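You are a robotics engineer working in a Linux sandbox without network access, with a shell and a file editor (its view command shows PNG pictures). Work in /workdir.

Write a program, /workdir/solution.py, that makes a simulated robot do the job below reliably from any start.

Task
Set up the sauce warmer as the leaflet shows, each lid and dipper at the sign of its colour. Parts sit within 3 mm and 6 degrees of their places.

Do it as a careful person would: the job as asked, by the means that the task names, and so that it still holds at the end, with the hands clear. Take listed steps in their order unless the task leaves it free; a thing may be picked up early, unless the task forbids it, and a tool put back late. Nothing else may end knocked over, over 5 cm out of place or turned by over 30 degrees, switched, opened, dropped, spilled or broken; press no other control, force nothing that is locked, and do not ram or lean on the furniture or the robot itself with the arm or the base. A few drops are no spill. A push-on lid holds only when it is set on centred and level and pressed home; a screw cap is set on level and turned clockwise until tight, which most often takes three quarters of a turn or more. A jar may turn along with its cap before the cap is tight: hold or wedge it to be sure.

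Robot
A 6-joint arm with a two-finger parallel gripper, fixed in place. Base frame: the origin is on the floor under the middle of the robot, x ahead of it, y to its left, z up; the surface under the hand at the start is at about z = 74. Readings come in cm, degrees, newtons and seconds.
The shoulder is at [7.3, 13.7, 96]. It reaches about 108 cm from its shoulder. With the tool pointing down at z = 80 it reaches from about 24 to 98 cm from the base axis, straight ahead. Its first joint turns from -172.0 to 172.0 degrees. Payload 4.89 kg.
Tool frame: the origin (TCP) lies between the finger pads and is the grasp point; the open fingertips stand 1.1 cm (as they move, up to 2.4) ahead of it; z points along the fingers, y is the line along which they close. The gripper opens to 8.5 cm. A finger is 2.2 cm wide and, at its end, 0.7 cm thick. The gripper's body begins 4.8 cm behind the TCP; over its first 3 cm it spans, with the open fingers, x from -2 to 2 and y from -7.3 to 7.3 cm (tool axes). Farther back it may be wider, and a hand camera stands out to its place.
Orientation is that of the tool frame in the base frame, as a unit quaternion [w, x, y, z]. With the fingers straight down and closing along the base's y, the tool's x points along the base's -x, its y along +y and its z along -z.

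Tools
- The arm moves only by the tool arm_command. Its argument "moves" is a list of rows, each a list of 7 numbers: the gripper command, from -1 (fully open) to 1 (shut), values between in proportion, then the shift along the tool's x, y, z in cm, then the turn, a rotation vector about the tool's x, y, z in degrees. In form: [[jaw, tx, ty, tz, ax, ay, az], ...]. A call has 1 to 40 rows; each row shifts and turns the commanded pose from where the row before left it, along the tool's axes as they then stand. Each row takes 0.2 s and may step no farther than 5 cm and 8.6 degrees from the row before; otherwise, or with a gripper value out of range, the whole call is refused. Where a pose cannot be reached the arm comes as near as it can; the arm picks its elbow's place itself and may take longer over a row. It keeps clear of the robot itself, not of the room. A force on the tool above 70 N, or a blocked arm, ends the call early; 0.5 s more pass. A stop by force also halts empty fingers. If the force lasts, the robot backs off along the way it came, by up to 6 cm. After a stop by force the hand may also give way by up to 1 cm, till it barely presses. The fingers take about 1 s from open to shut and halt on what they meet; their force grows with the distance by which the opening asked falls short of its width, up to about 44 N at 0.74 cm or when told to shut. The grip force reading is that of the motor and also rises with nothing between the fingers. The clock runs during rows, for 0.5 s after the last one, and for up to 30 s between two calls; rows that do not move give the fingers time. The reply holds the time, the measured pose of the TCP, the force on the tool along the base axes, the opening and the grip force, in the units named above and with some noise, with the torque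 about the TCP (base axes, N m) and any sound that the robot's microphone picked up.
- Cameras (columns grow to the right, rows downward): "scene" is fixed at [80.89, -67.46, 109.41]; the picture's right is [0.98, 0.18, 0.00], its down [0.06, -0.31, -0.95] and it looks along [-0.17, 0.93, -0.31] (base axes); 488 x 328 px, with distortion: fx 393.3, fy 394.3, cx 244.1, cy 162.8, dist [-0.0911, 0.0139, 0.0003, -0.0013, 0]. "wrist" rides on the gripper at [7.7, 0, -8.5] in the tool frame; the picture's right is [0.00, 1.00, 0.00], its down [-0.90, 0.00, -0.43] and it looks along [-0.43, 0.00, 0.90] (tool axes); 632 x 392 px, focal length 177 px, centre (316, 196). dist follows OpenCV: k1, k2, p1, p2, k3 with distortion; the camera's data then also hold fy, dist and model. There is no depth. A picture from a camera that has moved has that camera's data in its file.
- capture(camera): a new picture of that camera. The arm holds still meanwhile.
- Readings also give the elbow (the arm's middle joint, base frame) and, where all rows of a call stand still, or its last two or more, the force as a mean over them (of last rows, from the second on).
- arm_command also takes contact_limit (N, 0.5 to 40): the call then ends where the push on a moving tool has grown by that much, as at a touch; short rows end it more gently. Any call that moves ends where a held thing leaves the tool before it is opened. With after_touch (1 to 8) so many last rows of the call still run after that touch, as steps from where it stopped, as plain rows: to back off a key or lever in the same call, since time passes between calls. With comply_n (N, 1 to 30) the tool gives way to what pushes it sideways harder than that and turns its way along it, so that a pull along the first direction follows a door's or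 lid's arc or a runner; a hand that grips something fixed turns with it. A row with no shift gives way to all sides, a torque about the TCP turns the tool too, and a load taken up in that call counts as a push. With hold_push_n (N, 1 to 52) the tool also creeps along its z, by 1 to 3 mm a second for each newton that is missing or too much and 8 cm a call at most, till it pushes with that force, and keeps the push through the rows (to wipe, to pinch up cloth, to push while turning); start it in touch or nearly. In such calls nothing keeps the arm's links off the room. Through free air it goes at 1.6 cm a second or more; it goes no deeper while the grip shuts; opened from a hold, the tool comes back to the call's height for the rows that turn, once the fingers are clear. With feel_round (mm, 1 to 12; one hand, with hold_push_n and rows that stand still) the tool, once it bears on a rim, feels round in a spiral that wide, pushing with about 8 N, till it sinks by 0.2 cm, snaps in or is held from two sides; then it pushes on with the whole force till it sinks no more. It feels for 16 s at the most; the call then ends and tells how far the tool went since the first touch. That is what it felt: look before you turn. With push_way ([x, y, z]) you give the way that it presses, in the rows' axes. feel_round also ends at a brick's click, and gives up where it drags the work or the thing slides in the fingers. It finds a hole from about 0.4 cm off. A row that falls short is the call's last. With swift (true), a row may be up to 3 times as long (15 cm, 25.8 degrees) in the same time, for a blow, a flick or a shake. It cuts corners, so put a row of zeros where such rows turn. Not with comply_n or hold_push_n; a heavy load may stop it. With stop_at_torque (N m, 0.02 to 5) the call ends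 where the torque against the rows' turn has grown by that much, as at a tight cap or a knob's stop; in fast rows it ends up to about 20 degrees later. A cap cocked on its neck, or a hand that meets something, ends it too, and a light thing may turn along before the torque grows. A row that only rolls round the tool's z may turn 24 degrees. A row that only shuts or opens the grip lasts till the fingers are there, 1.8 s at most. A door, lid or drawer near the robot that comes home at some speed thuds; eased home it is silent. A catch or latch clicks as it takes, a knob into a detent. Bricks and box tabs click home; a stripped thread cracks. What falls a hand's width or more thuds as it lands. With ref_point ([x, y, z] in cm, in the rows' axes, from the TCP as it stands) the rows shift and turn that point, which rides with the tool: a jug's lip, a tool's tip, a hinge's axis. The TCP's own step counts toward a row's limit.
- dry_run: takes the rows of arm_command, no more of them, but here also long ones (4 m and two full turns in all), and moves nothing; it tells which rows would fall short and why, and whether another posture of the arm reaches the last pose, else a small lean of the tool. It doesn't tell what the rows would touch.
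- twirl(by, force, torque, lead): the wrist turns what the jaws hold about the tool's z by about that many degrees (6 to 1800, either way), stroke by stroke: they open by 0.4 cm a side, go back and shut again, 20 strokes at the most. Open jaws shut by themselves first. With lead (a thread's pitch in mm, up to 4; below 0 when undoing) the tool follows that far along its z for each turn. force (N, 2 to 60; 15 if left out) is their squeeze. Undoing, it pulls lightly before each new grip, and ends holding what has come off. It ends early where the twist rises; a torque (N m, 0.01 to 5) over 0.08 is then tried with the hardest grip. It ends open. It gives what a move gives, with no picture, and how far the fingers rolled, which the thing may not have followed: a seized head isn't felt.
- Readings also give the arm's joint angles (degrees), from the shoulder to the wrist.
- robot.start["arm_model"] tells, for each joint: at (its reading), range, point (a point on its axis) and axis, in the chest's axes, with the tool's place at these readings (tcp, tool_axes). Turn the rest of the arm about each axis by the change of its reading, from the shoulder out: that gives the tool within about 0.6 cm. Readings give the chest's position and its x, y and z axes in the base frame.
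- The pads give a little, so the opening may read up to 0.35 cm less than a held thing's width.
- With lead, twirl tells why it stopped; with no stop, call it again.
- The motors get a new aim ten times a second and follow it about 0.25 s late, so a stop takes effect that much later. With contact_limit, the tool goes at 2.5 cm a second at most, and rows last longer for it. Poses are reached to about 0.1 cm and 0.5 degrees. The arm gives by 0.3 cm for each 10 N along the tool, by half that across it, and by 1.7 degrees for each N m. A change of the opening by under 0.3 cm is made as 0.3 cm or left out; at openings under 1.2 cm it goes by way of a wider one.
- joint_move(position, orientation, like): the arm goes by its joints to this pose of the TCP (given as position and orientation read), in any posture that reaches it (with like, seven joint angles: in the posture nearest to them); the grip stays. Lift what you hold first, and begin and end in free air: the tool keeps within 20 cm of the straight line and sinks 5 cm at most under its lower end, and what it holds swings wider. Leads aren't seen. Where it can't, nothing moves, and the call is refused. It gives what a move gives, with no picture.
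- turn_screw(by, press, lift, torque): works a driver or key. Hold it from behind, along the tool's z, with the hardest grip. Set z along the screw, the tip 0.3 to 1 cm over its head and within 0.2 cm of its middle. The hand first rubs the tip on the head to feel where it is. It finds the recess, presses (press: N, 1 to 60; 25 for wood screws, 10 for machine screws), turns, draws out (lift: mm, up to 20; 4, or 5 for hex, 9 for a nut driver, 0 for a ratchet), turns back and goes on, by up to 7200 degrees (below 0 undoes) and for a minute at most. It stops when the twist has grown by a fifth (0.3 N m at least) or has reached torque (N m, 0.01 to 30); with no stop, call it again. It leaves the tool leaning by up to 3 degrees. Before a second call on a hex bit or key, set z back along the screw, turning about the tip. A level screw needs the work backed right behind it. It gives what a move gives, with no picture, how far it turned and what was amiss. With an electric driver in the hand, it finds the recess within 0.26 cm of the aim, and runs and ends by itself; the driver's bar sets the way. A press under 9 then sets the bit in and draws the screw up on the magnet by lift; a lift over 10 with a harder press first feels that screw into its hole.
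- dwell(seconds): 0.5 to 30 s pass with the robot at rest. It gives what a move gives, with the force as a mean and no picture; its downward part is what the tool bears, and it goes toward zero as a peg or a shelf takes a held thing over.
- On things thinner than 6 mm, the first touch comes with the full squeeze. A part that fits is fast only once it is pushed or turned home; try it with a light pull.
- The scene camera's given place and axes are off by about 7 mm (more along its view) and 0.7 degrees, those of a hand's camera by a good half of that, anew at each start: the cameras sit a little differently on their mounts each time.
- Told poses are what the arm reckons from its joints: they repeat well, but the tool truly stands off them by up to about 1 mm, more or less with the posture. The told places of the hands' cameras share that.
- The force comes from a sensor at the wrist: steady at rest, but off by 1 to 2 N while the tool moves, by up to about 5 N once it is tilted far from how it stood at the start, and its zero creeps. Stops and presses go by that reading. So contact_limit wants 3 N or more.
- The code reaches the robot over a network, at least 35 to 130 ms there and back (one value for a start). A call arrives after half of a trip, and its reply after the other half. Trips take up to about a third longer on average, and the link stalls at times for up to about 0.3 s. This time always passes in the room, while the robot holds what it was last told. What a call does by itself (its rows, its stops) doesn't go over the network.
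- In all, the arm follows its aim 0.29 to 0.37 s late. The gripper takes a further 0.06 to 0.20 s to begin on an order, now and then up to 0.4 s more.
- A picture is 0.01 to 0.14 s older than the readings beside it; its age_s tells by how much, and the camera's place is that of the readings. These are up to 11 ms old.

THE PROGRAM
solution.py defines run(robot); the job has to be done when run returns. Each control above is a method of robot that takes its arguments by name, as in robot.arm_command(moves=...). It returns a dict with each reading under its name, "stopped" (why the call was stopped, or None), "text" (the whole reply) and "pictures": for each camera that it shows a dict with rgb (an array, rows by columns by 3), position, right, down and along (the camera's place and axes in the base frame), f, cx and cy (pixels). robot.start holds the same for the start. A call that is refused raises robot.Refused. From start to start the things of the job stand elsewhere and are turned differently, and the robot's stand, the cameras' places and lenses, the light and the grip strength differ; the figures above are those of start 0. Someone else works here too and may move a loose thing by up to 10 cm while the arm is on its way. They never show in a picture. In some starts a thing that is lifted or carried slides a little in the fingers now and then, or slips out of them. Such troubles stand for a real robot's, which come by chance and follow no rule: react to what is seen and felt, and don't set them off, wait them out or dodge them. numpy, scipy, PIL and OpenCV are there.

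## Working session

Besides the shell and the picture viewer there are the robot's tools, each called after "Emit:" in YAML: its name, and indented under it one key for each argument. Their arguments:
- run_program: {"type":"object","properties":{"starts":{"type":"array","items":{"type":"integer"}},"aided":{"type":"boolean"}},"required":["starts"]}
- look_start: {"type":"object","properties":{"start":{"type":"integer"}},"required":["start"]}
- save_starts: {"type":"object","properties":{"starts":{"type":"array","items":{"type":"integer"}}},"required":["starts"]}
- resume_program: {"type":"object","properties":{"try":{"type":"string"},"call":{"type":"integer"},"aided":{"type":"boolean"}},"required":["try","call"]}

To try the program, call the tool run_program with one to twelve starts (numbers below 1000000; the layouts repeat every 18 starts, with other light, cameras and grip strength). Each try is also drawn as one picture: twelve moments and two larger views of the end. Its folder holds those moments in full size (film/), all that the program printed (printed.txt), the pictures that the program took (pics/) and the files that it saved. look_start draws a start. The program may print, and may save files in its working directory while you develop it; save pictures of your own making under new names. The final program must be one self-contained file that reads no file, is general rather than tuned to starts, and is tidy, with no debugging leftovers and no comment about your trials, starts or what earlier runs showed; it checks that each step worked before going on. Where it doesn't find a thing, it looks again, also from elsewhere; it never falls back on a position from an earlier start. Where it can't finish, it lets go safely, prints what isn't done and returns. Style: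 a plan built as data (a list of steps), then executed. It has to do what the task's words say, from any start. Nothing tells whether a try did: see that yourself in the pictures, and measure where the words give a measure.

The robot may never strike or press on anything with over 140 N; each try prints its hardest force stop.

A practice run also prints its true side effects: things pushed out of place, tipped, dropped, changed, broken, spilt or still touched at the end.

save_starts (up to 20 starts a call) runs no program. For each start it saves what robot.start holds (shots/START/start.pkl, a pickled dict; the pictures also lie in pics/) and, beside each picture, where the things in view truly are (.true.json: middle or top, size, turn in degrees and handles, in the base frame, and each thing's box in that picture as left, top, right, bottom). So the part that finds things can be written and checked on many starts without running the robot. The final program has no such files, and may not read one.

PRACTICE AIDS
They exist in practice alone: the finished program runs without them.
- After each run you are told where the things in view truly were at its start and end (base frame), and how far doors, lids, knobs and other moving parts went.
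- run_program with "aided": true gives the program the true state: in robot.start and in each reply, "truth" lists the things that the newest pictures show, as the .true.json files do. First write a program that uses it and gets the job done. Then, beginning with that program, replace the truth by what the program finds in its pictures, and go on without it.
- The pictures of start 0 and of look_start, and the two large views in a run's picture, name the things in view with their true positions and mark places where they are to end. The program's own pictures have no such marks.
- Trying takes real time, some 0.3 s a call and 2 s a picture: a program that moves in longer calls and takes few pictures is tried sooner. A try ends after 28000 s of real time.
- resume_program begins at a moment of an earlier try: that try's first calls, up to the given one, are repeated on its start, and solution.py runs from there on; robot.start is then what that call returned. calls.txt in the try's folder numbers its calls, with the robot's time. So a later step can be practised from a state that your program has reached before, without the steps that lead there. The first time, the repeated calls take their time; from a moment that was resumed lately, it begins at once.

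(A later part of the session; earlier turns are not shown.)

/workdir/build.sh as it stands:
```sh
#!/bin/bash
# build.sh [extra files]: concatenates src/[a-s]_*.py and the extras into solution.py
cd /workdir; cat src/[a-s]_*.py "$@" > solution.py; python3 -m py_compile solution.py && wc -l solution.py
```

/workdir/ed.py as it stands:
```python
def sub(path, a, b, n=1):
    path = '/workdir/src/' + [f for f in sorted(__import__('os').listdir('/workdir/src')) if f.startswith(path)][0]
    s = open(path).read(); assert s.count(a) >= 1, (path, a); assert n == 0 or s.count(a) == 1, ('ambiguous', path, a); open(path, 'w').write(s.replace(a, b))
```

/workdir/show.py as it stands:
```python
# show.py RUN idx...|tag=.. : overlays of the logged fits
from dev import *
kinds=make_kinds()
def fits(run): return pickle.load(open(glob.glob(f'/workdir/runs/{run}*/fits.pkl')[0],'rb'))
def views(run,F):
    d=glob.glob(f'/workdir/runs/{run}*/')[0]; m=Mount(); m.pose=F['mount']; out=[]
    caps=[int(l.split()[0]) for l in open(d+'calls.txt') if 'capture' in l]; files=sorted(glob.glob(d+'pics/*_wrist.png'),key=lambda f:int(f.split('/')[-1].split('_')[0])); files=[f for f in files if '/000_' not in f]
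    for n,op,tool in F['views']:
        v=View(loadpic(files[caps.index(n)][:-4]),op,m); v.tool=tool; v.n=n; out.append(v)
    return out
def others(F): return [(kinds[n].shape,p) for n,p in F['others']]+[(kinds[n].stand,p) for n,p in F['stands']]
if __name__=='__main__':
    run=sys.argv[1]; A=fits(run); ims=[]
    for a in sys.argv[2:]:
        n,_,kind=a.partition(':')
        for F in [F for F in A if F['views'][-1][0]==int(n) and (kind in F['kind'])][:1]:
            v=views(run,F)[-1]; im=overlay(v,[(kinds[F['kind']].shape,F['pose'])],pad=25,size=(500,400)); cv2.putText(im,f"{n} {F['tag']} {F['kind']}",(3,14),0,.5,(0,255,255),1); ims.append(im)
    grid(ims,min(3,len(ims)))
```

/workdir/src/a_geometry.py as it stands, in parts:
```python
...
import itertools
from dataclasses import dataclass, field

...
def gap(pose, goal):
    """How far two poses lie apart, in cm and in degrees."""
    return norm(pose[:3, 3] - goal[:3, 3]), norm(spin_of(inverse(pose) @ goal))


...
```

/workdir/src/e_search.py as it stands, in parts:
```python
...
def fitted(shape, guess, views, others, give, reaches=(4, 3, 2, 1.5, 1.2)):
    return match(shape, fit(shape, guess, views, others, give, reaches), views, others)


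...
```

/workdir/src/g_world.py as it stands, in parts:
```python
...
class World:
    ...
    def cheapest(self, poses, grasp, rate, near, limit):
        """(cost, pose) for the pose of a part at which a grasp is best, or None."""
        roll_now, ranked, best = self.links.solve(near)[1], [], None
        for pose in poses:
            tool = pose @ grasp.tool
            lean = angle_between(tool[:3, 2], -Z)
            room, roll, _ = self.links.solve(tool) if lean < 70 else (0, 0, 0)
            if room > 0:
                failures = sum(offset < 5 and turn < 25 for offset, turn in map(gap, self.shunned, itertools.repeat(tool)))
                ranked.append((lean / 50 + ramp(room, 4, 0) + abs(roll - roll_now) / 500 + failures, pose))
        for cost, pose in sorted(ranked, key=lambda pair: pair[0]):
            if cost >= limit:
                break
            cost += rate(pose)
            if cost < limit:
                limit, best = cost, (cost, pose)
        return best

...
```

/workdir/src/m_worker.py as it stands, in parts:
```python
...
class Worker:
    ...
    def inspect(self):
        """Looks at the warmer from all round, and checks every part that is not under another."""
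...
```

Emit:
run_program:
  starts: [34,27,35,20]
  aided: true

```text
start 34: the program crashed; ended at 12 s after 9 calls; force stops 0; side effects: none; picture: runs/036_start34/film.png
truly, at the start (base frame, cm): warmer base middle [38.5, 45.5, 77.0], turned 0.0 degrees; warming candle middle [42.2, 31.1, 76.1], turned 174.0 degrees; sauce pot middle [-5.3, 22.2, 77.6], turned -47.0 degrees; yellow knob lid middle [83.1, 38.7, 76.5], turned -134.0 degrees; yellow dipper middle [69.0, 55.0, 82.0], turned 76.0 degrees; yellow dhal sign middle [67.5, 26.5, 77.2], turned 0.0 degrees; warming candle middle [23.2, 28.4, 76.1], turned -18.0 degrees; sauce pot middle [-0.3, 39.0, 77.6], turned 0.0 degrees; green knob lid middle [79.5, 52.4, 76.6], turned 69.0 degrees; green dipper middle [67.5, 38.1, 82.0], turned 0.0 degrees; green chutney sign middle [67.5, 32.0, 77.2], turned 0.0 degrees; warming candle middle [41.7, 20.5, 75.7], turned -137.0 degrees; sauce pot middle [1.1, 50.9, 77.6], turned -86.0 degrees; red knob lid middle [82.1, 22.1, 76.6], turned 159.0 degrees; red dipper middle [63.6, 45.9, 82.0], turned -140.0 degrees; red sambal sign middle [58.5, 26.5, 77.2], turned 0.0 degrees
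truly, at the end (base frame, cm): warmer base middle [38.5, 45.5, 77.0], turned 0.0 degrees; warming candle middle [42.2, 31.1, 76.1], turned 174.0 degrees; sauce pot middle [-5.3, 22.2, 77.6], turned -47.0 degrees; yellow knob lid middle [83.1, 38.7, 76.5], turned -134.0 degrees; yellow dipper middle [69.0, 55.0, 82.0], turned 76.0 degrees; yellow dhal sign middle [67.5, 26.5, 77.2], turned 0.0 degrees; warming candle middle [23.2, 28.4, 76.1], turned -18.0 degrees; sauce pot middle [-0.3, 39.0, 77.6], turned 0.0 degrees; green knob lid middle [79.5, 52.4, 76.6], turned 69.0 degrees; green dipper middle [67.5, 38.1, 82.0], turned 0.0 degrees; green chutney sign middle [67.5, 32.0, 77.2], turned 0.0 degrees; warming candle middle [41.7, 20.5, 75.7], turned -137.0 degrees; sauce pot middle [1.1, 50.9, 77.6], turned -86.0 degrees; red knob lid middle [82.1, 22.1, 76.6], turned 159.0 degrees; red dipper middle [63.6, 45.9, 82.0], turned -140.0 degrees; red sambal sign middle [58.5, 26.5, 77.2], turned 0.0 degrees
Traceback (most recent call last):
  File "solution.py", line 2091, in run
    try: _run(_Robot(robot, pickle.load(open('/workdir/' + _RES, 'rb'))['start'] if _RES else robot.start))
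         ~~~~^^^^^^^^^^^^^^^^^^^^^^^^^^^^^^^^^^^^^^^^^^^^^^^^^^^^^^^^^^^^^^^^^^^^^^^^^^^^^^^^^^^^^^^^^^^^^^
  File "solution.py", line 1969, in run
    worker.scout.find_all(collections.Counter(step.kind for step in plan))
    ~~~~~~~~~~~~~~~~~~~~~^^^^^^^^^^^^^^^^^^^^^^^^^^^^^^^^^^^^^^^^^^^^^^^^^
  File "solution.py", line 2010, in <lambda>
    f = getattr(cls, name); setattr(cls, name, lambda s, *a, **k: g(f, s, *a, **k))
                                                                  ~^^^^^^^^^^^^^^^
  File "solution.py", line 2082, in _
    r = f(s, w); LOG('board', s.world.board[:3, 3], round(heading(s.world.board), 1), 'mount', s.arm.mount.pose[:3, 3], spin_of(s.arm.mount.pose), 'base', s.base.pose[:3, 3], spin_of(spin(-heading(s.base.pose) * Z) @ s.base.pose)); return r
  File "solution.py", line 1555, in find_all
    high = self.find_board()
  File "solution.py", line 1512, in find_board
    found = fitted(shape, guess, views, give=(5, 5, 0.1, 0.1, 0.1, 5), reaches=(6, 4, 3, 2))
TypeError: fitted() missing 1 required positional argument: 'others'

start 27: the program crashed; ended at 12 s after 9 calls; force stops 0; side effects: none; picture: runs/036_start27/film.png
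truly, at the start (base frame, cm): warmer base middle [63.8, 27.9, 77.0], turned -45.0 degrees; warming candle middle [43.2, 16.4, 76.1], turned 130.0 degrees; sauce pot middle [17.3, 42.8, 77.6], turned -55.0 degrees; yellow knob lid middle [93.1, -2.8, 76.6], turned -92.0 degrees; yellow dipper middle [100.7, 20.9, 75.7], turned -42.0 degrees; yellow dhal sign middle [70.9, -6.0, 77.2], turned -45.0 degrees; warming candle middle [48.3, 22.3, 76.1], turned -48.0 degrees; sauce pot middle [31.8, 50.8, 77.6], turned -45.0 degrees; green knob lid middle [101.0, 8.1, 76.2], turned 101.0 degrees; green dipper middle [78.9, 0.5, 82.0], turned -17.0 degrees; green chutney sign middle [74.8, -2.2, 77.2], turned -45.0 degrees; warming candle middle [66.1, -9.5, 75.7], turned -25.0 degrees; sauce pot middle [44.8, 63.2, 77.4], turned -78.0 degrees; red knob lid middle [81.5, -15.2, 76.6], turned 8.0 degrees; red dipper middle [83.8, 9.7, 82.0], turned 8.0 degrees; red sambal sign middle [64.5, 0.3, 77.2], turned -45.0 degrees
truly, at the end (base frame, cm): warmer base middle [63.8, 27.9, 77.0], turned -45.0 degrees; warming candle middle [43.2, 16.4, 76.1], turned 130.0 degrees; sauce pot middle [17.3, 42.8, 77.6], turned -55.0 degrees; yellow knob lid middle [93.1, -2.8, 76.6], turned -92.0 degrees; yellow dipper middle [100.7, 20.9, 75.7], turned -42.0 degrees; yellow dhal sign middle [70.9, -6.0, 77.2], turned -45.0 degrees; warming candle middle [48.3, 22.3, 76.1], turned -48.0 degrees; sauce pot middle [31.8, 50.8, 77.6], turned -45.0 degrees; green knob lid middle [101.0, 8.1, 76.2], turned 101.0 degrees; green dipper middle [78.9, 0.5, 82.0], turned -17.0 degrees; green chutney sign middle [74.8, -2.2, 77.2], turned -45.0 degrees; warming candle middle [66.1, -9.5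, 75.7], turned -25.0 degrees; sauce pot middle [44.8, 63.2, 77.4], turned -78.0 degrees; red knob lid middle [81.5, -15.2, 76.6], turned 8.0 degrees; red dipper middle [83.8, 9.7, 82.0], turned 8.0 degrees; red sambal sign middle [64.5, 0.3, 77.2], turned -45.0 degrees
Traceback (most recent call last):
  File "solution.py", line 2091, in run
    try: _run(_Robot(robot, pickle.load(open('/workdir/' + _RES, 'rb'))['start'] if _RES else robot.start))
         ~~~~^^^^^^^^^^^^^^^^^^^^^^^^^^^^^^^^^^^^^^^^^^^^^^^^^^^^^^^^^^^^^^^^^^^^^^^^^^^^^^^^^^^^^^^^^^^^^^
  File "solution.py", line 1969, in run
    worker.scout.find_all(collections.Counter(step.kind for step in plan))
    ~~~~~~~~~~~~~~~~~~~~~^^^^^^^^^^^^^^^^^^^^^^^^^^^^^^^^^^^^^^^^^^^^^^^^^
  File "solution.py", line 2010, in <lambda>
    f = getattr(cls, name); setattr(cls, name, lambda s, *a, **k: g(f, s, *a, **k))
                                                                  ~^^^^^^^^^^^^^^^
  File "solution.py", line 2082, in _
    r = f(s, w); LOG('board', s.world.board[:3, 3], round(heading(s.world.board), 1), 'mount', s.arm.mount.pose[:3, 3], spin_of(s.arm.mount.pose), 'base', s.base.pose[:3, 3], spin_of(spin(-heading(s.base.pose) * Z) @ s.base.pose)); return r
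  File "solution.py", line 1555, in find_all
    high = self.find_board()
  File "solution.py", line 1512, in find_board
    found = fitted(shape, guess, views, give=(5, 5, 0.1, 0.1, 0.1, 5), reaches=(6, 4, 3, 2))
TypeError: fitted() missing 1 required positional argument: 'others'

start 35: the program crashed; ended at 12 s after 9 calls; force stops 0; side effects: none; picture: runs/036_start35/film.png
truly, at the start (base frame, cm): warmer base middle [59.2, 30.0, 77.0], turned -56.0 degrees; warming candle middle [36.7, 24.4, 76.1], turned 12.0 degrees; sauce pot middle [13.1, 47.6, 77.6], turned 145.0 degrees; yellow knob lid middle [88.4, -1.8, 76.3], turned 174.0 degrees; yellow dipper middle [93.6, 28.9, 75.1], turned 125.0 degrees; yellow dhal sign middle [66.5, -0.7, 77.2], turned -45.0 degrees; warming candle middle [41.2, 18.6, 76.1], turned -161.0 degrees; sauce pot middle [25.2, 63.8, 77.2], turned -20.0 degrees; green knob lid middle [95.1, 13.8, 76.4], turned -171.0 degrees; green dipper middle [72.5, 6.9, 82.0], turned 18.0 degrees; green chutney sign middle [70.4, 3.2, 77.2], turned -45.0 degrees; warming candle middle [47.6, 12.8, 76.1], turned -146.0 degrees; sauce pot middle [35.2, 73.1, 77.3], turned -9.0 degrees; red knob lid middle [77.1, -10.5, 76.6], turned 124.0 degrees; red dipper middle [79.8, 14.3, 82.0], turned 65.0 degrees; red sambal sign middle [60.1, 5.7, 77.2], turned -45.0 degrees
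truly, at the end (base frame, cm): warmer base middle [59.2, 30.0, 77.0], turned -56.0 degrees; warming candle middle [36.7, 24.4, 76.1], turned 12.0 degrees; sauce pot middle [13.1, 47.6, 77.6], turned 145.0 degrees; yellow knob lid middle [88.4, -1.8, 76.3], turned 174.0 degrees; yellow dipper middle [93.6, 28.9, 75.1], turned 125.0 degrees; yellow dhal sign middle [66.5, -0.7, 77.2], turned -45.0 degrees; warming candle middle [41.2, 18.6, 76.1], turned -161.0 degrees; sauce pot middle [25.2, 63.8, 77.2], turned -20.0 degrees; green knob lid middle [95.1, 13.8, 76.4], turned -171.0 degrees; green dipper middle [72.5, 6.9, 82.0], turned 18.0 degrees; green chutney sign middle [70.4, 3.2, 77.2], turned -45.0 degrees; warming candle middle [47.6, 12.8, 76.1], turned -146.0 degrees; sauce pot middle [35.2, 73.1, 77.3], turned -9.0 degrees; red knob lid middle [77.1, -10.5, 76.6], turned 124.0 degrees; red dipper middle [79.8, 14.3, 82.0], turned 65.0 degrees; red sambal sign middle [60.1, 5.7, 77.2], turned -45.0 degrees
Traceback (most recent call last):
  File "solution.py", line 2091, in run
    try: _run(_Robot(robot, pickle.load(open('/workdir/' + _RES, 'rb'))['start'] if _RES else robot.start))
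         ~~~~^^^^^^^^^^^^^^^^^^^^^^^^^^^^^^^^^^^^^^^^^^^^^^^^^^^^^^^^^^^^^^^^^^^^^^^^^^^^^^^^^^^^^^^^^^^^^^
  File "solution.py", line 1969, in run
    worker.scout.find_all(collections.Counter(step.kind for step in plan))
    ~~~~~~~~~~~~~~~~~~~~~^^^^^^^^^^^^^^^^^^^^^^^^^^^^^^^^^^^^^^^^^^^^^^^^^
  File "solution.py", line 2010, in <lambda>
    f = getattr(cls, name); setattr(cls, name, lambda s, *a, **k: g(f, s, *a, **k))
                                                                  ~^^^^^^^^^^^^^^^
  File "solution.py", line 2082, in _
    r = f(s, w); LOG('board', s.world.board[:3, 3], round(heading(s.world.board), 1), 'mount', s.arm.mount.pose[:3, 3], spin_of(s.arm.mount.pose), 'base', s.base.pose[:3, 3], spin_of(spin(-heading(s.base.pose) * Z) @ s.base.pose)); return r
  File "solution.py", line 1555, in find_all
    high = self.find_board()
  File "solution.py", line 1512, in find_board
    found = fitted(shape, guess, views, give=(5, 5, 0.1, 0.1, 0.1, 5), reaches=(6, 4, 3, 2))
TypeError: fitted() missing 1 required positional argument: 'others'

start 20: the program crashed; ended at 12 s after 9 calls; force stops 0; side effects: none; picture: runs/036_start20/film.png
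truly, at the start (base frame, cm): warmer base middle [61.6, 30.1, 77.0], turned -55.0 degrees; warming candle middle [44.1, 26.1, 76.1], turned -144.0 degrees; sauce pot middle [17.0, 44.3, 77.6], turned 23.0 degrees; yellow knob lid middle [85.8, -2.3, 76.6], turned -45.0 degrees; yellow dipper middle [89.4, 13.2, 82.0], turned 146.0 degrees; yellow dhal sign middle [70.0, -4.2, 77.2], turned -45.0 degrees; warming candle middle [46.1, 11.5, 75.7], turned 106.0 degrees; sauce pot middle [23.2, 55.0, 77.2], turned -45.0 degrees; green knob lid middle [97.2, 3.1, 76.6], turned -104.0 degrees; green dipper middle [79.8, 2.6, 82.0], turned -151.0 degrees; green chutney sign middle [73.9, -0.4, 77.2], turned -45.0 degrees; warming candle middle [65.6, -8.3, 75.7], turned 162.0 degrees; sauce pot middle [42.2, 62.6, 77.6], turned -166.0 degrees; red knob lid middle [79.3, -15.6, 76.6], turned 62.0 degrees; red dipper middle [80.2, 10.8, 82.0], turned -137.0 degrees; red sambal sign middle [63.6, 2.1, 77.2], turned -45.0 degrees
truly, at the end (base frame, cm): warmer base middle [61.6, 30.1, 77.0], turned -55.0 degrees; warming candle middle [44.1, 26.1, 76.1], turned -144.0 degrees; sauce pot middle [17.0, 44.3, 77.6], turned 23.0 degrees; yellow knob lid middle [85.8, -2.3, 76.6], turned -45.0 degrees; yellow dipper middle [89.4, 13.2, 82.0], turned 146.0 degrees; yellow dhal sign middle [70.0, -4.2, 77.2], turned -45.0 degrees; warming candle middle [46.1, 11.5, 75.7], turned 106.0 degrees; sauce pot middle [23.2, 55.0, 77.2], turned -45.0 degrees; green knob lid middle [97.2, 3.1, 76.6], turned -104.0 degrees; green dipper middle [79.8, 2.6, 82.0], turned -151.0 degrees; green chutney sign middle [73.9, -0.4, 77.2], turned -45.0 degrees; warming candle middle [65.6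, -8.3, 75.7], turned 162.0 degrees; sauce pot middle [42.2, 62.6, 77.6], turned -166.0 degrees; red knob lid middle [79.3, -15.6, 76.6], turned 62.0 degrees; red dipper middle [80.2, 10.8, 82.0], turned -137.0 degrees; red sambal sign middle [63.6, 2.1, 77.2], turned -45.0 degrees
Traceback (most recent call last):
  File "solution.py", line 2091, in run
    try: _run(_Robot(robot, pickle.load(open('/workdir/' + _RES, 'rb'))['start'] if _RES else robot.start))
         ~~~~^^^^^^^^^^^^^^^^^^^^^^^^^^^^^^^^^^^^^^^^^^^^^^^^^^^^^^^^^^^^^^^^^^^^^^^^^^^^^^^^^^^^^^^^^^^^^^
  File "solution.py", line 1969, in run
    worker.scout.find_all(collections.Counter(step.kind for step in plan))
    ~~~~~~~~~~~~~~~~~~~~~^^^^^^^^^^^^^^^^^^^^^^^^^^^^^^^^^^^^^^^^^^^^^^^^^
  File "solution.py", line 2010, in <lambda>
    f = getattr(cls, name); setattr(cls, name, lambda s, *a, **k: g(f, s, *a, **k))
                                                                  ~^^^^^^^^^^^^^^^
  File "solution.py", line 2082, in _
    r = f(s, w); LOG('board', s.world.board[:3, 3], round(heading(s.world.board), 1), 'mount', s.arm.mount.pose[:3, 3], spin_of(s.arm.mount.pose), 'base', s.base.pose[:3, 3], spin_of(spin(-heading(s.base.pose) * Z) @ s.base.pose)); return r
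  File "solution.py", line 1555, in find_all
    high = self.find_board()
  File "solution.py", line 1512, in find_board
    found = fitted(shape, guess, views, give=(5, 5, 0.1, 0.1, 0.1, 5), reaches=(6, 4, 3, 2))
TypeError: fitted() missing 1 required positional argument: 'others'
```

```bash
cd /workdir; python3 - <<'E'
from ed import sub
sub('h_', "fitted(shape, guess, views, give=(5, 5, 0.1, 0.1, 0.1, 5), reaches=(6, 4, 3, 2))", "fitted(shape, guess, views, (), give=(5, 5, 0.1, 0.1, 0.1, 5), reaches=(6, 4, 3, 2))")
E
cat > lint.py <<'E'
# static check: call arities, undefined names, unused definitions, long lines
import ast,glob,inspect,builtins,collections,symtable
src=''.join(open(f).read() for f in sorted(glob.glob('/workdir/src/[a-s]_*.py'))); G={}; exec(compile(src,'s','exec'),G); T=ast.parse(src); L=src.split('\n')
meth=collections.defaultdict(list)
for c in G.values():
    if inspect.isclass(c) and c.__module__=='builtins' and c.__name__ in G:
        for n,f in vars(c).items():
            if inspect.isfunction(f): meth[n].append((f,1))
            if isinstance(f,staticmethod): meth[n].append((f.__func__,0))
own={n.name for n in T.body if isinstance(n,(ast.FunctionDef,ast.ClassDef))}
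for n in ast.walk(T):
    if isinstance(n,ast.Call) and not any(isinstance(a,ast.Starred) for a in n.args) and all(k.arg for k in n.keywords):
        if isinstance(n.func,ast.Name) and n.func.id in own: opts=[(G[n.func.id],0)]
        elif isinstance(n.func,ast.Attribute) and n.func.attr in meth and n.func.attr!='__init__' and not (isinstance(n.func.value,ast.Attribute) and n.func.value.attr=='linalg'): opts=meth[n.func.attr]
        else: continue
        ok=False
        for f,k in opts:
            try: inspect.signature(f).bind(*[0]*(len(n.args)+k),**{x.arg:0 for x in n.keywords}); ok=True
            except TypeError: pass
            except ValueError: ok=True
        if not ok: print('ARITY',n.lineno,L[n.lineno-1].strip())
def walk(t):
    for s in t.get_symbols():
        if s.is_global() and s.is_referenced() and s.get_name() not in G and not hasattr(builtins,s.get_name()): print('UNDEFINED',s.get_name(),t.get_name())
    for c in t.get_children(): walk(c)
walk(symtable.symtable(src,'s','exec'))
used={n.id for n in ast.walk(T) if isinstance(n,ast.Name) and isinstance(n.ctx,ast.Load)}|{n.attr for n in ast.walk(T) if isinstance(n,ast.Attribute)}
for n in list(G)+list(meth):
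    if n not in used and not n.startswith('__') and n!='run': print('UNUSED',n)
stored={n.attr for n in ast.walk(T) if isinstance(n,ast.Attribute) and isinstance(n.ctx,ast.Store)}|{n.name for n in ast.walk(T) if isinstance(n,ast.FunctionDef)}|{n.target.id for n in ast.walk(T) if isinstance(n,ast.AnnAssign)}|{t.id for c in T.body if isinstance(c,ast.ClassDef) for n in c.body if isinstance(n,ast.Assign) for t in n.targets}
for n in ast.walk(T):
    if isinstance(n,ast.Attribute) and ((isinstance(n.value,ast.Name) and n.value.id in('self','world','arm','scout','thing','kind','grasp','view','step','glance')) or (isinstance(n.value,ast.Attribute) and n.value.attr in('world','arm','scout','kind','grasp','load','links'))) and n.attr not in stored: print('ATTR',n.attr,n.lineno)
print('long lines:',[i+1 for i,l in enumerate(L) if len(l)>120])
E
python3 lint.py; echo 'python3 /workdir/lint.py' >> build.sh; ./build.sh src/x_debug.py
```

```text
ARITY 1274 links = np.insert(np.vstack([points for _, _, points in solved]), 3, LINK_RADIUS, axis=1)
ARITY 1273 balls = np.vstack([balls, np.insert(moved(load[1], load[0].outline), 3, 0.1, axis=1)])
ARITY 1368 if clearance(np.insert(moved(pose, shape.outline), 3, 0, axis=1), self.bodies(thing)) > 1.5
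UNUSED field
long lines: [1296]
2095 solution.py
ARITY 1274 links = np.insert(np.vstack([points for _, _, points in solved]), 3, LINK_RADIUS, axis=1)
ARITY 1273 balls = np.vstack([balls, np.insert(moved(load[1], load[0].outline), 3, 0.1, axis=1)])
ARITY 1368 if clearance(np.insert(moved(pose, shape.outline), 3, 0, axis=1), self.bodies(thing)) > 1.5
UNUSED field
long lines: [1296]
```

```bash
cd /workdir; sed -i "s/and n.func.attr!='__init__'/and n.func.attr!='__init__' and not (isinstance(n.func.value,ast.Name) and n.func.value.id=='np')/" lint.py; python3 - <<'E'
from ed import sub
sub('a_', "from dataclasses import dataclass, field", "from dataclasses import dataclass")
sub('g_', '''                failures = sum(offset < 5 and turn < 25 for offset, turn in map(gap, self.shunned, itertools.repeat(tool)))
''', '''                failures = sum(np.less(gap(tool, other), (5, 25)).all() for other in self.shunned)
''')
E
./build.sh src/x_debug.py
```

```text
2095 solution.py
long lines: []
```

Emit:
run_program:
  starts: [34,27,35,20]
  aided: true

```text
start 34: the program ran to its end; ended at 1249 s after 623 calls; force stops 0; side effects: none; picture: runs/037_start34/film.png
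truly, at the start (base frame, cm): warmer base middle [38.5, 45.5, 77.0], turned 0.0 degrees; warming candle middle [42.2, 31.1, 76.1], turned 174.0 degrees; sauce pot middle [-5.3, 22.2, 77.6], turned -47.0 degrees; yellow knob lid middle [83.1, 38.7, 76.5], turned -134.0 degrees; yellow dipper middle [69.0, 55.0, 82.0], turned 76.0 degrees; yellow dhal sign middle [67.5, 26.5, 77.2], turned 0.0 degrees; warming candle middle [23.2, 28.4, 76.1], turned -18.0 degrees; sauce pot middle [-0.3, 39.0, 77.6], turned 0.0 degrees; green knob lid middle [79.5, 52.4, 76.6], turned 69.0 degrees; green dipper middle [67.5, 38.1, 82.0], turned 0.0 degrees; green chutney sign middle [67.5, 32.0, 77.2], turned 0.0 degrees; warming candle middle [41.7, 20.5, 75.7], turned -137.0 degrees; sauce pot middle [1.1, 50.9, 77.6], turned -86.0 degrees; red knob lid middle [82.1, 22.1, 76.6], turned 159.0 degrees; red dipper middle [63.6, 45.9, 82.0], turned -140.0 degrees; red sambal sign middle [58.5, 26.5, 77.2], turned 0.0 degrees
truly, at the end (base frame, cm): warmer base middle [38.5, 45.5, 77.0], turned 0.0 degrees; warming candle middle [29.5, 44.5, 77.9], turned -171.0 degrees; sauce pot middle [47.6, 44.6, 83.0], turned -93.0 degrees; yellow knob lid middle [29.5, 44.6, 86.6], turned -105.0 degrees; yellow dipper middle [29.5, 52.1, 83.8], turned 0.0 degrees; yellow dhal sign middle [29.5, 37.7, 79.0], turned 0.0 degrees; warming candle middle [38.5, 44.5, 77.9], turned -17.0 degrees; sauce pot middle [29.5, 44.6, 83.0], turned -19.0 degrees; green knob lid middle [38.5, 44.5, 86.6], turned 84.0 degrees; green dipper middle [38.5, 52.0, 83.8], turned 0.0 degrees; green chutney sign middle [38.6, 37.7, 79.0], turned 0.0 degrees; warming candle middle [47.5, 44.5, 77.9], turned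 -105.0 degrees; sauce pot middle [38.5, 44.5, 83.0], turned -137.0 degrees; red knob lid middle [47.6, 44.6, 86.6], turned -171.0 degrees; red dipper middle [47.6, 52.1, 83.8], turned -1.0 degrees; red sambal sign middle [47.5, 37.7, 79.0], turned 0.0 degrees
middle pot: it slipped out of the fingers
right pot: the arm was stopped on its way: stopped in row 9: the held thing left the tool; the commanded pose is now the measured one
yellow dipper: it does not go into its seat
the warmer is set up

start 27: the program ran to its end; ended at 1026 s after 496 calls; force stops 0; side effects: none; picture: runs/037_start27/film.png
truly, at the start (base frame, cm): warmer base middle [63.8, 27.9, 77.0], turned -45.0 degrees; warming candle middle [43.2, 16.4, 76.1], turned 130.0 degrees; sauce pot middle [17.3, 42.8, 77.6], turned -55.0 degrees; yellow knob lid middle [93.1, -2.8, 76.6], turned -92.0 degrees; yellow dipper middle [100.7, 20.9, 75.7], turned -42.0 degrees; yellow dhal sign middle [70.9, -6.0, 77.2], turned -45.0 degrees; warming candle middle [48.3, 22.3, 76.1], turned -48.0 degrees; sauce pot middle [31.8, 50.8, 77.6], turned -45.0 degrees; green knob lid middle [101.0, 8.1, 76.2], turned 101.0 degrees; green dipper middle [78.9, 0.5, 82.0], turned -17.0 degrees; green chutney sign middle [74.8, -2.2, 77.2], turned -45.0 degrees; warming candle middle [66.1, -9.5, 75.7], turned -25.0 degrees; sauce pot middle [44.8, 63.2, 77.4], turned -78.0 degrees; red knob lid middle [81.5, -15.2, 76.6], turned 8.0 degrees; red dipper middle [83.8, 9.7, 82.0], turned 8.0 degrees; red sambal sign middle [64.5, 0.3, 77.2], turned -45.0 degrees
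truly, at the end (base frame, cm): warmer base middle [63.8, 27.9, 77.0], turned -45.0 degrees; sauce pot middle [56.9, 33.6, 83.0], turned -73.0 degrees; yellow knob lid middle [56.8, 33.6, 86.6], turned -62.0 degrees; yellow dipper middle [62.0, 38.9, 83.8], turned -46.0 degrees; yellow dhal sign middle [52.0, 28.7, 79.0], turned 135.0 degrees; sauce pot middle [63.3, 27.2, 83.0], turned -67.0 degrees; green knob lid middle [63.3, 27.2, 86.6], turned 71.0 degrees; green dipper middle [68.4, 32.6, 83.8], turned -45.0 degrees; green chutney sign middle [58.3, 22.4, 79.0], turned -45.0 degrees; sauce pot middle [69.4, 20.8, 83.0], turned -111.0 degrees; red knob lid middle [69.4, 20.8, 86.6], turned 38.0 degrees; red dipper middle [74.9, 26.1, 83.8], turned -45.0 degrees; red sambal sign middle [64.7, 16.0, 79.0], turned -44.0 degrees; end panel middle [53.3, 37.1, 81.4], turned -45.0 degrees; end panel middle [73.0, 17.3, 81.4], turned -45.0 degrees; pot rack middle [63.2, 27.3, 85.0], turned -45.0 degrees
the warmer is set up

start 35: the program ran to its end; ended at 1023 s after 488 calls; force stops 0; side effects: none; picture: runs/037_start35/film.png
truly, at the start (base frame, cm): warmer base middle [59.2, 30.0, 77.0], turned -56.0 degrees; warming candle middle [36.7, 24.4, 76.1], turned 12.0 degrees; sauce pot middle [13.1, 47.6, 77.6], turned 145.0 degrees; yellow knob lid middle [88.4, -1.8, 76.3], turned 174.0 degrees; yellow dipper middle [93.6, 28.9, 75.1], turned 125.0 degrees; yellow dhal sign middle [66.5, -0.7, 77.2], turned -45.0 degrees; warming candle middle [41.2, 18.6, 76.1], turned -161.0 degrees; sauce pot middle [25.2, 63.8, 77.2], turned -20.0 degrees; green knob lid middle [95.1, 13.8, 76.4], turned -171.0 degrees; green dipper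 middle [72.5, 6.9, 82.0], turned 18.0 degrees; green chutney sign middle [70.4, 3.2, 77.2], turned -45.0 degrees; warming candle middle [47.6, 12.8, 76.1], turned -146.0 degrees; sauce pot middle [35.2, 73.1, 77.3], turned -9.0 degrees; red knob lid middle [77.1, -10.5, 76.6], turned 124.0 degrees; red dipper middle [79.8, 14.3, 82.0], turned 65.0 degrees; red sambal sign middle [60.1, 5.7, 77.2], turned -45.0 degrees
truly, at the end (base frame, cm): warmer base middle [59.2, 30.0, 77.0], turned -56.0 degrees; sauce pot middle [53.4, 36.9, 83.0], turned 116.0 degrees; yellow knob lid middle [53.4, 37.0, 86.6], turned -153.0 degrees; yellow dipper middle [59.5, 41.2, 83.8], turned -56.0 degrees; yellow dhal sign middle [47.7, 33.2, 79.0], turned 124.0 degrees; warming candle middle [58.4, 29.4, 77.9], turned -158.0 degrees; sauce pot middle [58.4, 29.5, 83.0], turned -56.0 degrees; green knob lid middle [58.5, 29.6, 86.7], turned -120.0 degrees; green dipper middle [64.5, 33.7, 83.8], turned -57.0 degrees; green chutney sign middle [52.7, 25.7, 79.0], turned -56.0 degrees; warming candle middle [53.3, 37.0, 77.9], turned -143.0 degrees; sauce pot middle [63.3, 22.0, 83.0], turned -52.0 degrees; red knob lid middle [63.4, 22.0, 86.6], turned 159.0 degrees; red dipper middle [69.7, 26.2, 83.8], turned -56.0 degrees; red sambal sign middle [57.7, 18.3, 79.0], turned -57.0 degrees; end panel middle [66.2, 17.9, 81.4], turned -56.0 degrees
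the warmer is set up

start 20: the program ran to its end; ended at 845 s after 442 calls; force stops 0; side effects: none; picture: runs/037_start20/film.png
truly, at the start (base frame, cm): warmer base middle [61.6, 30.1, 77.0], turned -55.0 degrees; warming candle middle [44.1, 26.1, 76.1], turned -144.0 degrees; sauce pot middle [17.0, 44.3, 77.6], turned 23.0 degrees; yellow knob lid middle [85.8, -2.3, 76.6], turned -45.0 degrees; yellow dipper middle [89.4, 13.2, 82.0], turned 146.0 degrees; yellow dhal sign middle [70.0, -4.2, 77.2], turned -45.0 degrees; warming candle middle [46.1, 11.5, 75.7], turned 106.0 degrees; sauce pot middle [23.2, 55.0, 77.2], turned -45.0 degrees; green knob lid middle [97.2, 3.1, 76.6], turned -104.0 degrees; green dipper middle [79.8, 2.6, 82.0], turned -151.0 degrees; green chutney sign middle [73.9, -0.4, 77.2], turned -45.0 degrees; warming candle middle [65.6, -8.3, 75.7], turned 162.0 degrees; sauce pot middle [42.2, 62.6, 77.6], turned -166.0 degrees; red knob lid middle [79.3, -15.6, 76.6], turned 62.0 degrees; red dipper middle [80.2, 10.8, 82.0], turned -137.0 degrees; red sambal sign middle [63.6, 2.1, 77.2], turned -45.0 degrees
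truly, at the end (base frame, cm): warmer base middle [61.6, 30.1, 77.0], turned -55.0 degrees; sauce pot middle [60.9, 29.6, 83.0], turned -26.0 degrees; yellow knob lid middle [55.8, 37.0, 86.6], turned 20.0 degrees; yellow dipper middle [61.9, 41.4, 83.8], turned -55.0 degrees; yellow dhal sign middle [50.1, 33.1, 79.0], turned -55.0 degrees; sauce pot middle [66.1, 22.1, 83.0], turned -103.0 degrees; green knob lid middle [60.9, 29.5, 86.6], turned -84.0 degrees; green dipper middle [67.0, 34.0, 83.8], turned -55.0 degrees; green chutney sign middle [55.2, 25.6, 79.0], turned -55.0 degrees; sauce pot middle [55.8, 37.0, 83.0], turned 135.0 degrees; red knob lid middle [66.2, 22.1, 86.6], turned 112.0 degrees; red dipper middle [72.1, 26.5, 83.8], turned -55.0 degrees; red sambal sign middle [60.4, 18.2, 79.0], turned -55.0 degrees; end panel middle [68.8, 18.1, 81.4], turned -55.0 degrees; end panel middle [52.9, 41.1, 81.4], turned -55.0 degrees; pot rack middle [60.9, 29.5, 85.0], turned -55.0 degrees
the warmer is set up
```

```bash
cd /workdir; cat lg.sh; for r in runs/037_*; do echo == $r; grep -h "TROUBLE\|SLID\|found again\|examine\|home False\|CMD\|DRY\|no slide\|END\|LEFT\|SITS.*False" $r/log.txt | cut -c1-190; done
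```

```text
#!/bin/bash
# lg.sh RUNPREFIX [from] [to]: compact log
f=$(ls -d /workdir/runs/$1* | head -1)/log.txt
awk -v a=${2:-0} -v b=${3:-99999} '{n=substr($1,2)+0; if ($1!~/^\[/ || (n>=a && n<=b)) print}' $f | sed -e 's/  */ /g' -e 's/-0\. /0 /g' -e 's/\b0\. /0 /g' -e 's/\[ /[/g' -e 's/ \]/]/g' -e 's/\b0\.\([0-9]\)/.\1/g' -e "s/, 'push_way[^}]*//" -e 's/; the commanded pose[^|]*//' | cut -c1-${W:-170}
== runs/037_start20
[65]   home False [-0.04  0.01  0.4 ] stopped
[70]   home False [-0.03  0.01  0.39] stopped
[71]    CMD {'hold_push_n': 8, 'feel_round': 3, 'push_way': [-0.03318552653422058, 0.007378339403612566, 0.9994219734107769]} stopped in row 3: it sank and bears again, or is held from two s
[125]   home False [ 0.01 -0.09  1.85] stopped
[134]   home False [-0.   -0.11  1.91] stopped
[135]    CMD {'hold_push_n': 8, 'feel_round': 3, 'push_way': [0.0030972597549185753, -0.003225229170228316, 0.999990002389429]} stopped in row 3: it sank and bears again, or is held from two
[154]   home False [ 0.04 -0.02  1.75] stopped
[171]   SLID w1.37 e0.81 c1.0 s0.2 [-0.04  0.01  0.33] [0.  0.3 0.1] 
[251]   SLID w2.16 e0.59 c1.0 s0.4 [ 0.1  -0.03  0.05] [ 0.1 -0.4 -0. ] | true [-0.07  0.08 -0.09] tilt 1
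[291]   SLID w2.21 e0.62 c1.0 s0.4 [ 0.17  0.01 -0.03] [-0.1  0.6  0. ] | true [-0.12  0.09 -0.16] tilt 1
[310]   SLID w1.20 e0.70 c1.0 s0.3 [-0.03  0.26  0.03] [-1.  -0.1  0.1] | true [-0.16  0.14 -0.08] tilt 1
[330]   SLID w1.20 e0.69 c1.0 s0.4 [ 0.56  0.17 -0.21] [-0.5  2.5  0.3] | true [-0.09  0.12 -0.35] tilt 1
[337]   home False [-0.03 -0.    1.3 ] stopped
[376]   SLID w5.21 e0.84 c1.0 s0.4 [-0.24 -0.1   0.04] [ 0.8 -2.   0.6] | true [-0.01 -0.05 -0.21] tilt 0
[381]   SLID w5.21 e0.71 c1.0 s0.4 [ 0.19 -0.02 -0.01] [0.2 2.4 0.1] | true [-0.07  0.01 -0.21] tilt 2
[442] END 1102s real, cpu 130s, clock 844.5
== runs/037_start27
[124]   home False [-0.03  0.01  1.78] stopped
[151]   home False [-0.05  0.07  1.73] stopped
[172]   SLID w1.40 e0.87 c1.0 s0.2 [-0.06  0.01  0.3 ] [-0.2  0.1 -0.1] 
[274]   no slide after all
[319]   examine yellow dipper True e0.67 c1.0 s1.9 [ 0.19  0.18 -0.01] [-0.6  2.  12.4] | true [-0.01  0.09 -0.08] tilt 90
[332]   SLID w3.44 e0.78 c1.0 s0.3 [-0.21 -0.06  0.11] [ 0.7 -0.3  0.4] | true [-0.17 -0.   -0.24] tilt 1
[344]   examine yellow dipper True e0.59 c1.0 s1.5 [-0.08  0.12 -0.01] [ -0.2   0.3 -13. ] | true [ 0.07  0.07 -0.22] tilt 0
[395]   no slide after all
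[399]   no slide after all
[419]   home False [-0.09 -0.    1.05] stopped
[424]   home False [0.03 0.04 1.17] stopped
[425]    CMD {'hold_push_n': 8, 'feel_round': 3, 'push_way': [0.19329030967031868, 0.016096853269298113, 0.9810095552553906]} stopped in row 3: it sank and bears again, or is held from two s
[461]   SLID w5.20 e0.57 c1.0 s0.4 [ 0.55  0.01 -0.05] [-0.1  6.9  0.2] | true [ 0.01  0.26 -0.32] tilt 1
[463]   home False [-0.02  0.04  1.21] stopped
[467]   SLID w5.20 e0.69 c1.0 s0.4 [-0.55  0.02  0.15] [-0.2 -6.3  0.2] | true [-0.02  0.01 -0.23] tilt 7
[470]   home False [0.02 0.   0.98] stopped
[471]    CMD {'hold_push_n': 8, 'feel_round': 3, 'push_way': [0.2140231945039675, 0.003156802159412511, 0.9768234778169714]} stopped in row 3: it sank and bears again, or is held from two si
[496] END 1510s real, cpu 404s, clock 1025.9
== runs/037_start34
[98]   SLID w4.41 e0.74 c1.0 s0.7 [-0.06  0.02  0.07] [ 0.  -3.9  0. ] | true [ 0.12 -0.06 -0.28] tilt 2
[137]   no slide after all
[194]    CMD {} stopped in row 11: the held thing left the tool; the commanded pose is now the measured one | []
[194]  TROUBLE it slipped out of the fingers [-37.3  11.9   9.5]
[217]   examine pot True e0.70 c1.0 s1.5 [-0.01 -0.04  0.  ] [ 0.  0. -0.] | true [ 0.03 -0.   -0.23] tilt 0
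[217]   found again pot [-37.3  11.9   6.6] -> [-37.2  12.    2.6] tilt 0
[267]    CMD {} stopped in row 9: the held thing left the tool; the commanded pose is now the measured one | []
[267]  TROUBLE the arm was stopped on its way: stopped in row 9: the held thing left the tool; the commanded pose is now the measured one [-22.  -13.8   8.9]
[290]   examine pot True e0.71 c1.0 s1.6 [-0.04 -0.01 -0.  ] [-0.   0.   1.7] | true [ 0.02 -0.07 -0.24] tilt 0
[290]   found again pot [-21.9 -13.7   6.1] -> [-32.4 -15.1   2.6] tilt 0
[332]   examine pot True e0.76 c1.0 s1.5 [-0.03  0.03 -0.01] [0.2 0.  0. ] | true [ 0.03 -0.05 -0.24] tilt 0
[340]   SLID w8.36 e0.68 c1.0 s0.5 [-0.27 -0.07  0.  ] [ 0.4 -0.7  0. ] | true [ 0.02  0.02 -0.23] tilt 1
[422]   SLID w1.22 e0.56 c1.0 s0.3 [-0.15  0.12  1.32] [-0.4 -0.4  0. ] | true [ 0.22 -0.08 -0.72] tilt 0
[429]   home False [-0.09  0.    0.51] stopped
[437]   home False [-0.    0.05  0.51] stopped
[438]    CMD {'hold_push_n': 8, 'feel_round': 3, 'push_way': [-0.0060136451949335005, 0.013993174402710244, 0.9998840068435964]} None | ['the tool went since the first touch: [0.06, 0.21, -0
[441]   SLID w1.22 e0.58 c1.0 s0.3 [ 0.22 -0.18 -0.67] [ 0.6  0.9 -0.1] | true [ 0.38 -0.02 -1.31] tilt 1
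[441]   home False [-0.08  0.13  2.2 ] no stop
[450]   home False [0.06 0.08 1.07] stopped
[451]    CMD {'hold_push_n': 8, 'feel_round': 3, 'push_way': [0.015986769018785554, 0.004047688327998744, 0.9998640104711937]} None | ['the tool went since the first touch: [-0.14, -0.11, -0
[452]   home False [0.03 0.02 0.97] no stop
[456]   no slide after all
[460]   SLID w1.22 e0.54 c1.0 s0.3 [0.09 0.08 0.33] [-0.3  0.3  0. ] | true [ 0.24 -0.02 -0.86] tilt 0
[462]   home False [-0.07  0.02  0.65] stopped
[463]    CMD {'hold_push_n': 8, 'feel_round': 3, 'push_way': [0.017967933687625927, 0.010052843922948864, 0.9997880243771968]} None | ['the tool went since the first touch: [-0.07, 0.23, -0.
[466]   SLID w1.22 e0.54 c1.0 s0.4 [ 0.09 -0.24 -0.06] [0.9 0.4 0. ] | true [ 0.29 -0.04 -0.81] tilt 2
[466]   home False [-0.13 -0.03  1.7 ] no stop
[467]  TROUBLE it does not go into its seat [-9.1 14.7 18.1]
[472]   SLID w1.22 e0.55 c1.0 s0.3 [-0.46  0.03  0.53] [-0.1 -1.9 -0.1] | true [ 0.04 -0.06 -0.26] tilt 0
[484]   examine yellow dipper True e0.52 c1.0 s1.6 [ 0.   -0.03 -1.  ] [-0.1 -0.1  5.9] | true [-0.06  0.07 -0.21] tilt 0
[514]   SLID w1.60 e0.63 c1.0 s0.4 [ 0.44 -0.1   0.18] [0.4 1.9 0.1] | true [ 0.07  0.09 -0.05] tilt 1
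[518]   SLID w1.60 e0.63 c1.0 s0.4 [-0.43 -0.11  0.07] [ 0.5 -1.8 -0.8] | true [ 0.   -0.15 -0.  ] tilt 2
[539]   SLID w1.22 e0.60 c1.0 s0.3 [ 0.19 -0.16  0.5 ] [ 0.5  0.6 -0.2] | true [0.1  0.01 0.34] tilt 1
[579]   no slide after all
[623] END 1707s real, cpu 248s, clock 1248.5
== runs/037_start35
[121]   home False [ 0.03 -0.03  1.85] stopped
[144]   no slide after all
[158]   SLID w1.40 e0.83 c1.0 s0.2 [-0.01 -0.02  0.34] [-0.3  0.5 -0.1] 
[198]   SLID w8.36 e0.58 c1.0 s0.5 [ 0.22 -0.15  0.17] [ 1.2  0.1 -0.1] | true [ 0.24 -0.05  0.01] tilt 15
[305]   examine yellow dipper True e0.63 c0.6 s1.9 [-0.2   0.05 -0.01] [ 0.9 -1.  -7.4] | true [ 0.15 -0.03 -0.1 ] tilt 100
[320]   SLID w3.60 e0.41 c1.0 s0.3 [0.05 0.   0.18] [-0.1 -0.1  0.2] | true [-0.   -0.03  0.33] tilt 0
[332]   examine yellow dipper True e0.53 c1.0 s1.4 [0.09 0.07 0.44] [ 0.  -0.1  8.8] | true [ 0.01 -0.18 -0.16] tilt 0
[363]   no slide after all
[367]   SLID w1.60 e0.52 c1.0 s0.3 [ 0.08 -0.03  0.23] [ 0.2  0.3 -0.7] | true [ 0.03 -0.17  0.1 ] tilt 1
[389]   SLID w1.20 e0.58 c1.0 s0.3 [ 0.58 -0.09  0.32] [0.4 2.5 0.1] | true [0.05 0.06 0.15] tilt 0
[428]   no slide after all
[432]   SLID w5.20 e0.69 c1.0 s0.4 [ 0.22  0.06 -0.02] [-0.5  2.8 -0.1] | true [ 0.07 -0.01 -0.21] tilt 2
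[437]   home False [ 0.01 -0.02  1.11] stopped
[443]   home False [ 0.   -0.04  1.07] stopped
[444]    CMD {'hold_push_n': 8, 'feel_round': 3, 'push_way': [0.22923840490159625, 0.017309161297547192, 0.9732163925116284]} None | ['the tool went since the first touch: [0.16, 0.02, -0.07
[461]   SLID w5.20 e0.68 c1.0 s0.4 [ 0.17 -0.01 -0.01] [ 0.2  2.1 -0.3] | true [ 0.01 -0.05 -0.16] tilt 2
[488] END 1486s real, cpu 336s, clock 1023.1
```

```bash
cd /workdir; cat t38.py; ./lg.sh 037_start27 450 475; python3 t38.py 037_start27 454 461 467
```

```text
# t38.py RUN call...: hold fits, drawn with the pose before (left) and after (right)
from show import *
run=sys.argv[1]; A=[F for F in fits(run) if F['tag']=='hold']; ims=[]
for k,F in enumerate(A):
    if F['views'][-1][0] in map(int,sys.argv[2:]):
        v=views(run,F)[-1]; prev=inverse(A[k-1]['views'][-1][2])@A[k-1]['pose']
        for p in (v.tool@prev,F['pose']): ims.append(overlay(v,[(kinds[F['kind']].shape,p)],pad=20,size=(370,330)))
grid(ims,4)
[454] hold w5.20 e0.64 c1.0 s0.4 [.04 -.07 0] [.6 -.1 .1] | true [-.06 -.03 -.35] tilt 0
[457] hold w5.20 e0.68 c1.0 s0.4 [0 0 0.] [0 0 0.] | true [-.09 .03 -.38] tilt 1
[461] SLID w5.20 e0.57 c1.0 s0.4 [.55 .01 -.05] [-.1 6.9 .2] | true [.01 .26 -.32] tilt 1
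[463] home False [-.02 .04 1.21] stopped
[467] SLID w5.20 e0.69 c1.0 s0.4 [-.55 .02 .15] [-.2 -6.3 .2] | true [-.02 .01 -.23] tilt 7
[469] hold w5.20 e0.74 c1.0 s0.4 [0 0 0.] [0 0 -0.] | true [-.01 -.08 -.25] tilt 0
[470] home False [.02 0 .98] stopped
[471] CMD {'hold_push_n': 8, 'feel_round': 3} stopped in row 3: it sank and bears again, or is held from two sides| ['the tool went since the first touch: [-.01, -.03, -.
[472] hold w5.20 e0.48 c1.0 s0.3 [0 0 0.] [0 0 -0.] | true [-.02 -.03 -.24] tilt 0
[472] home True [.02 0 -.01] stopped
[475] SITS red sign True [.06 .02 -.01] [0 .1 -.3] | true [-.08 -.03 -.24] tilt 0 inbase [9.07 -7.76 4.]
```

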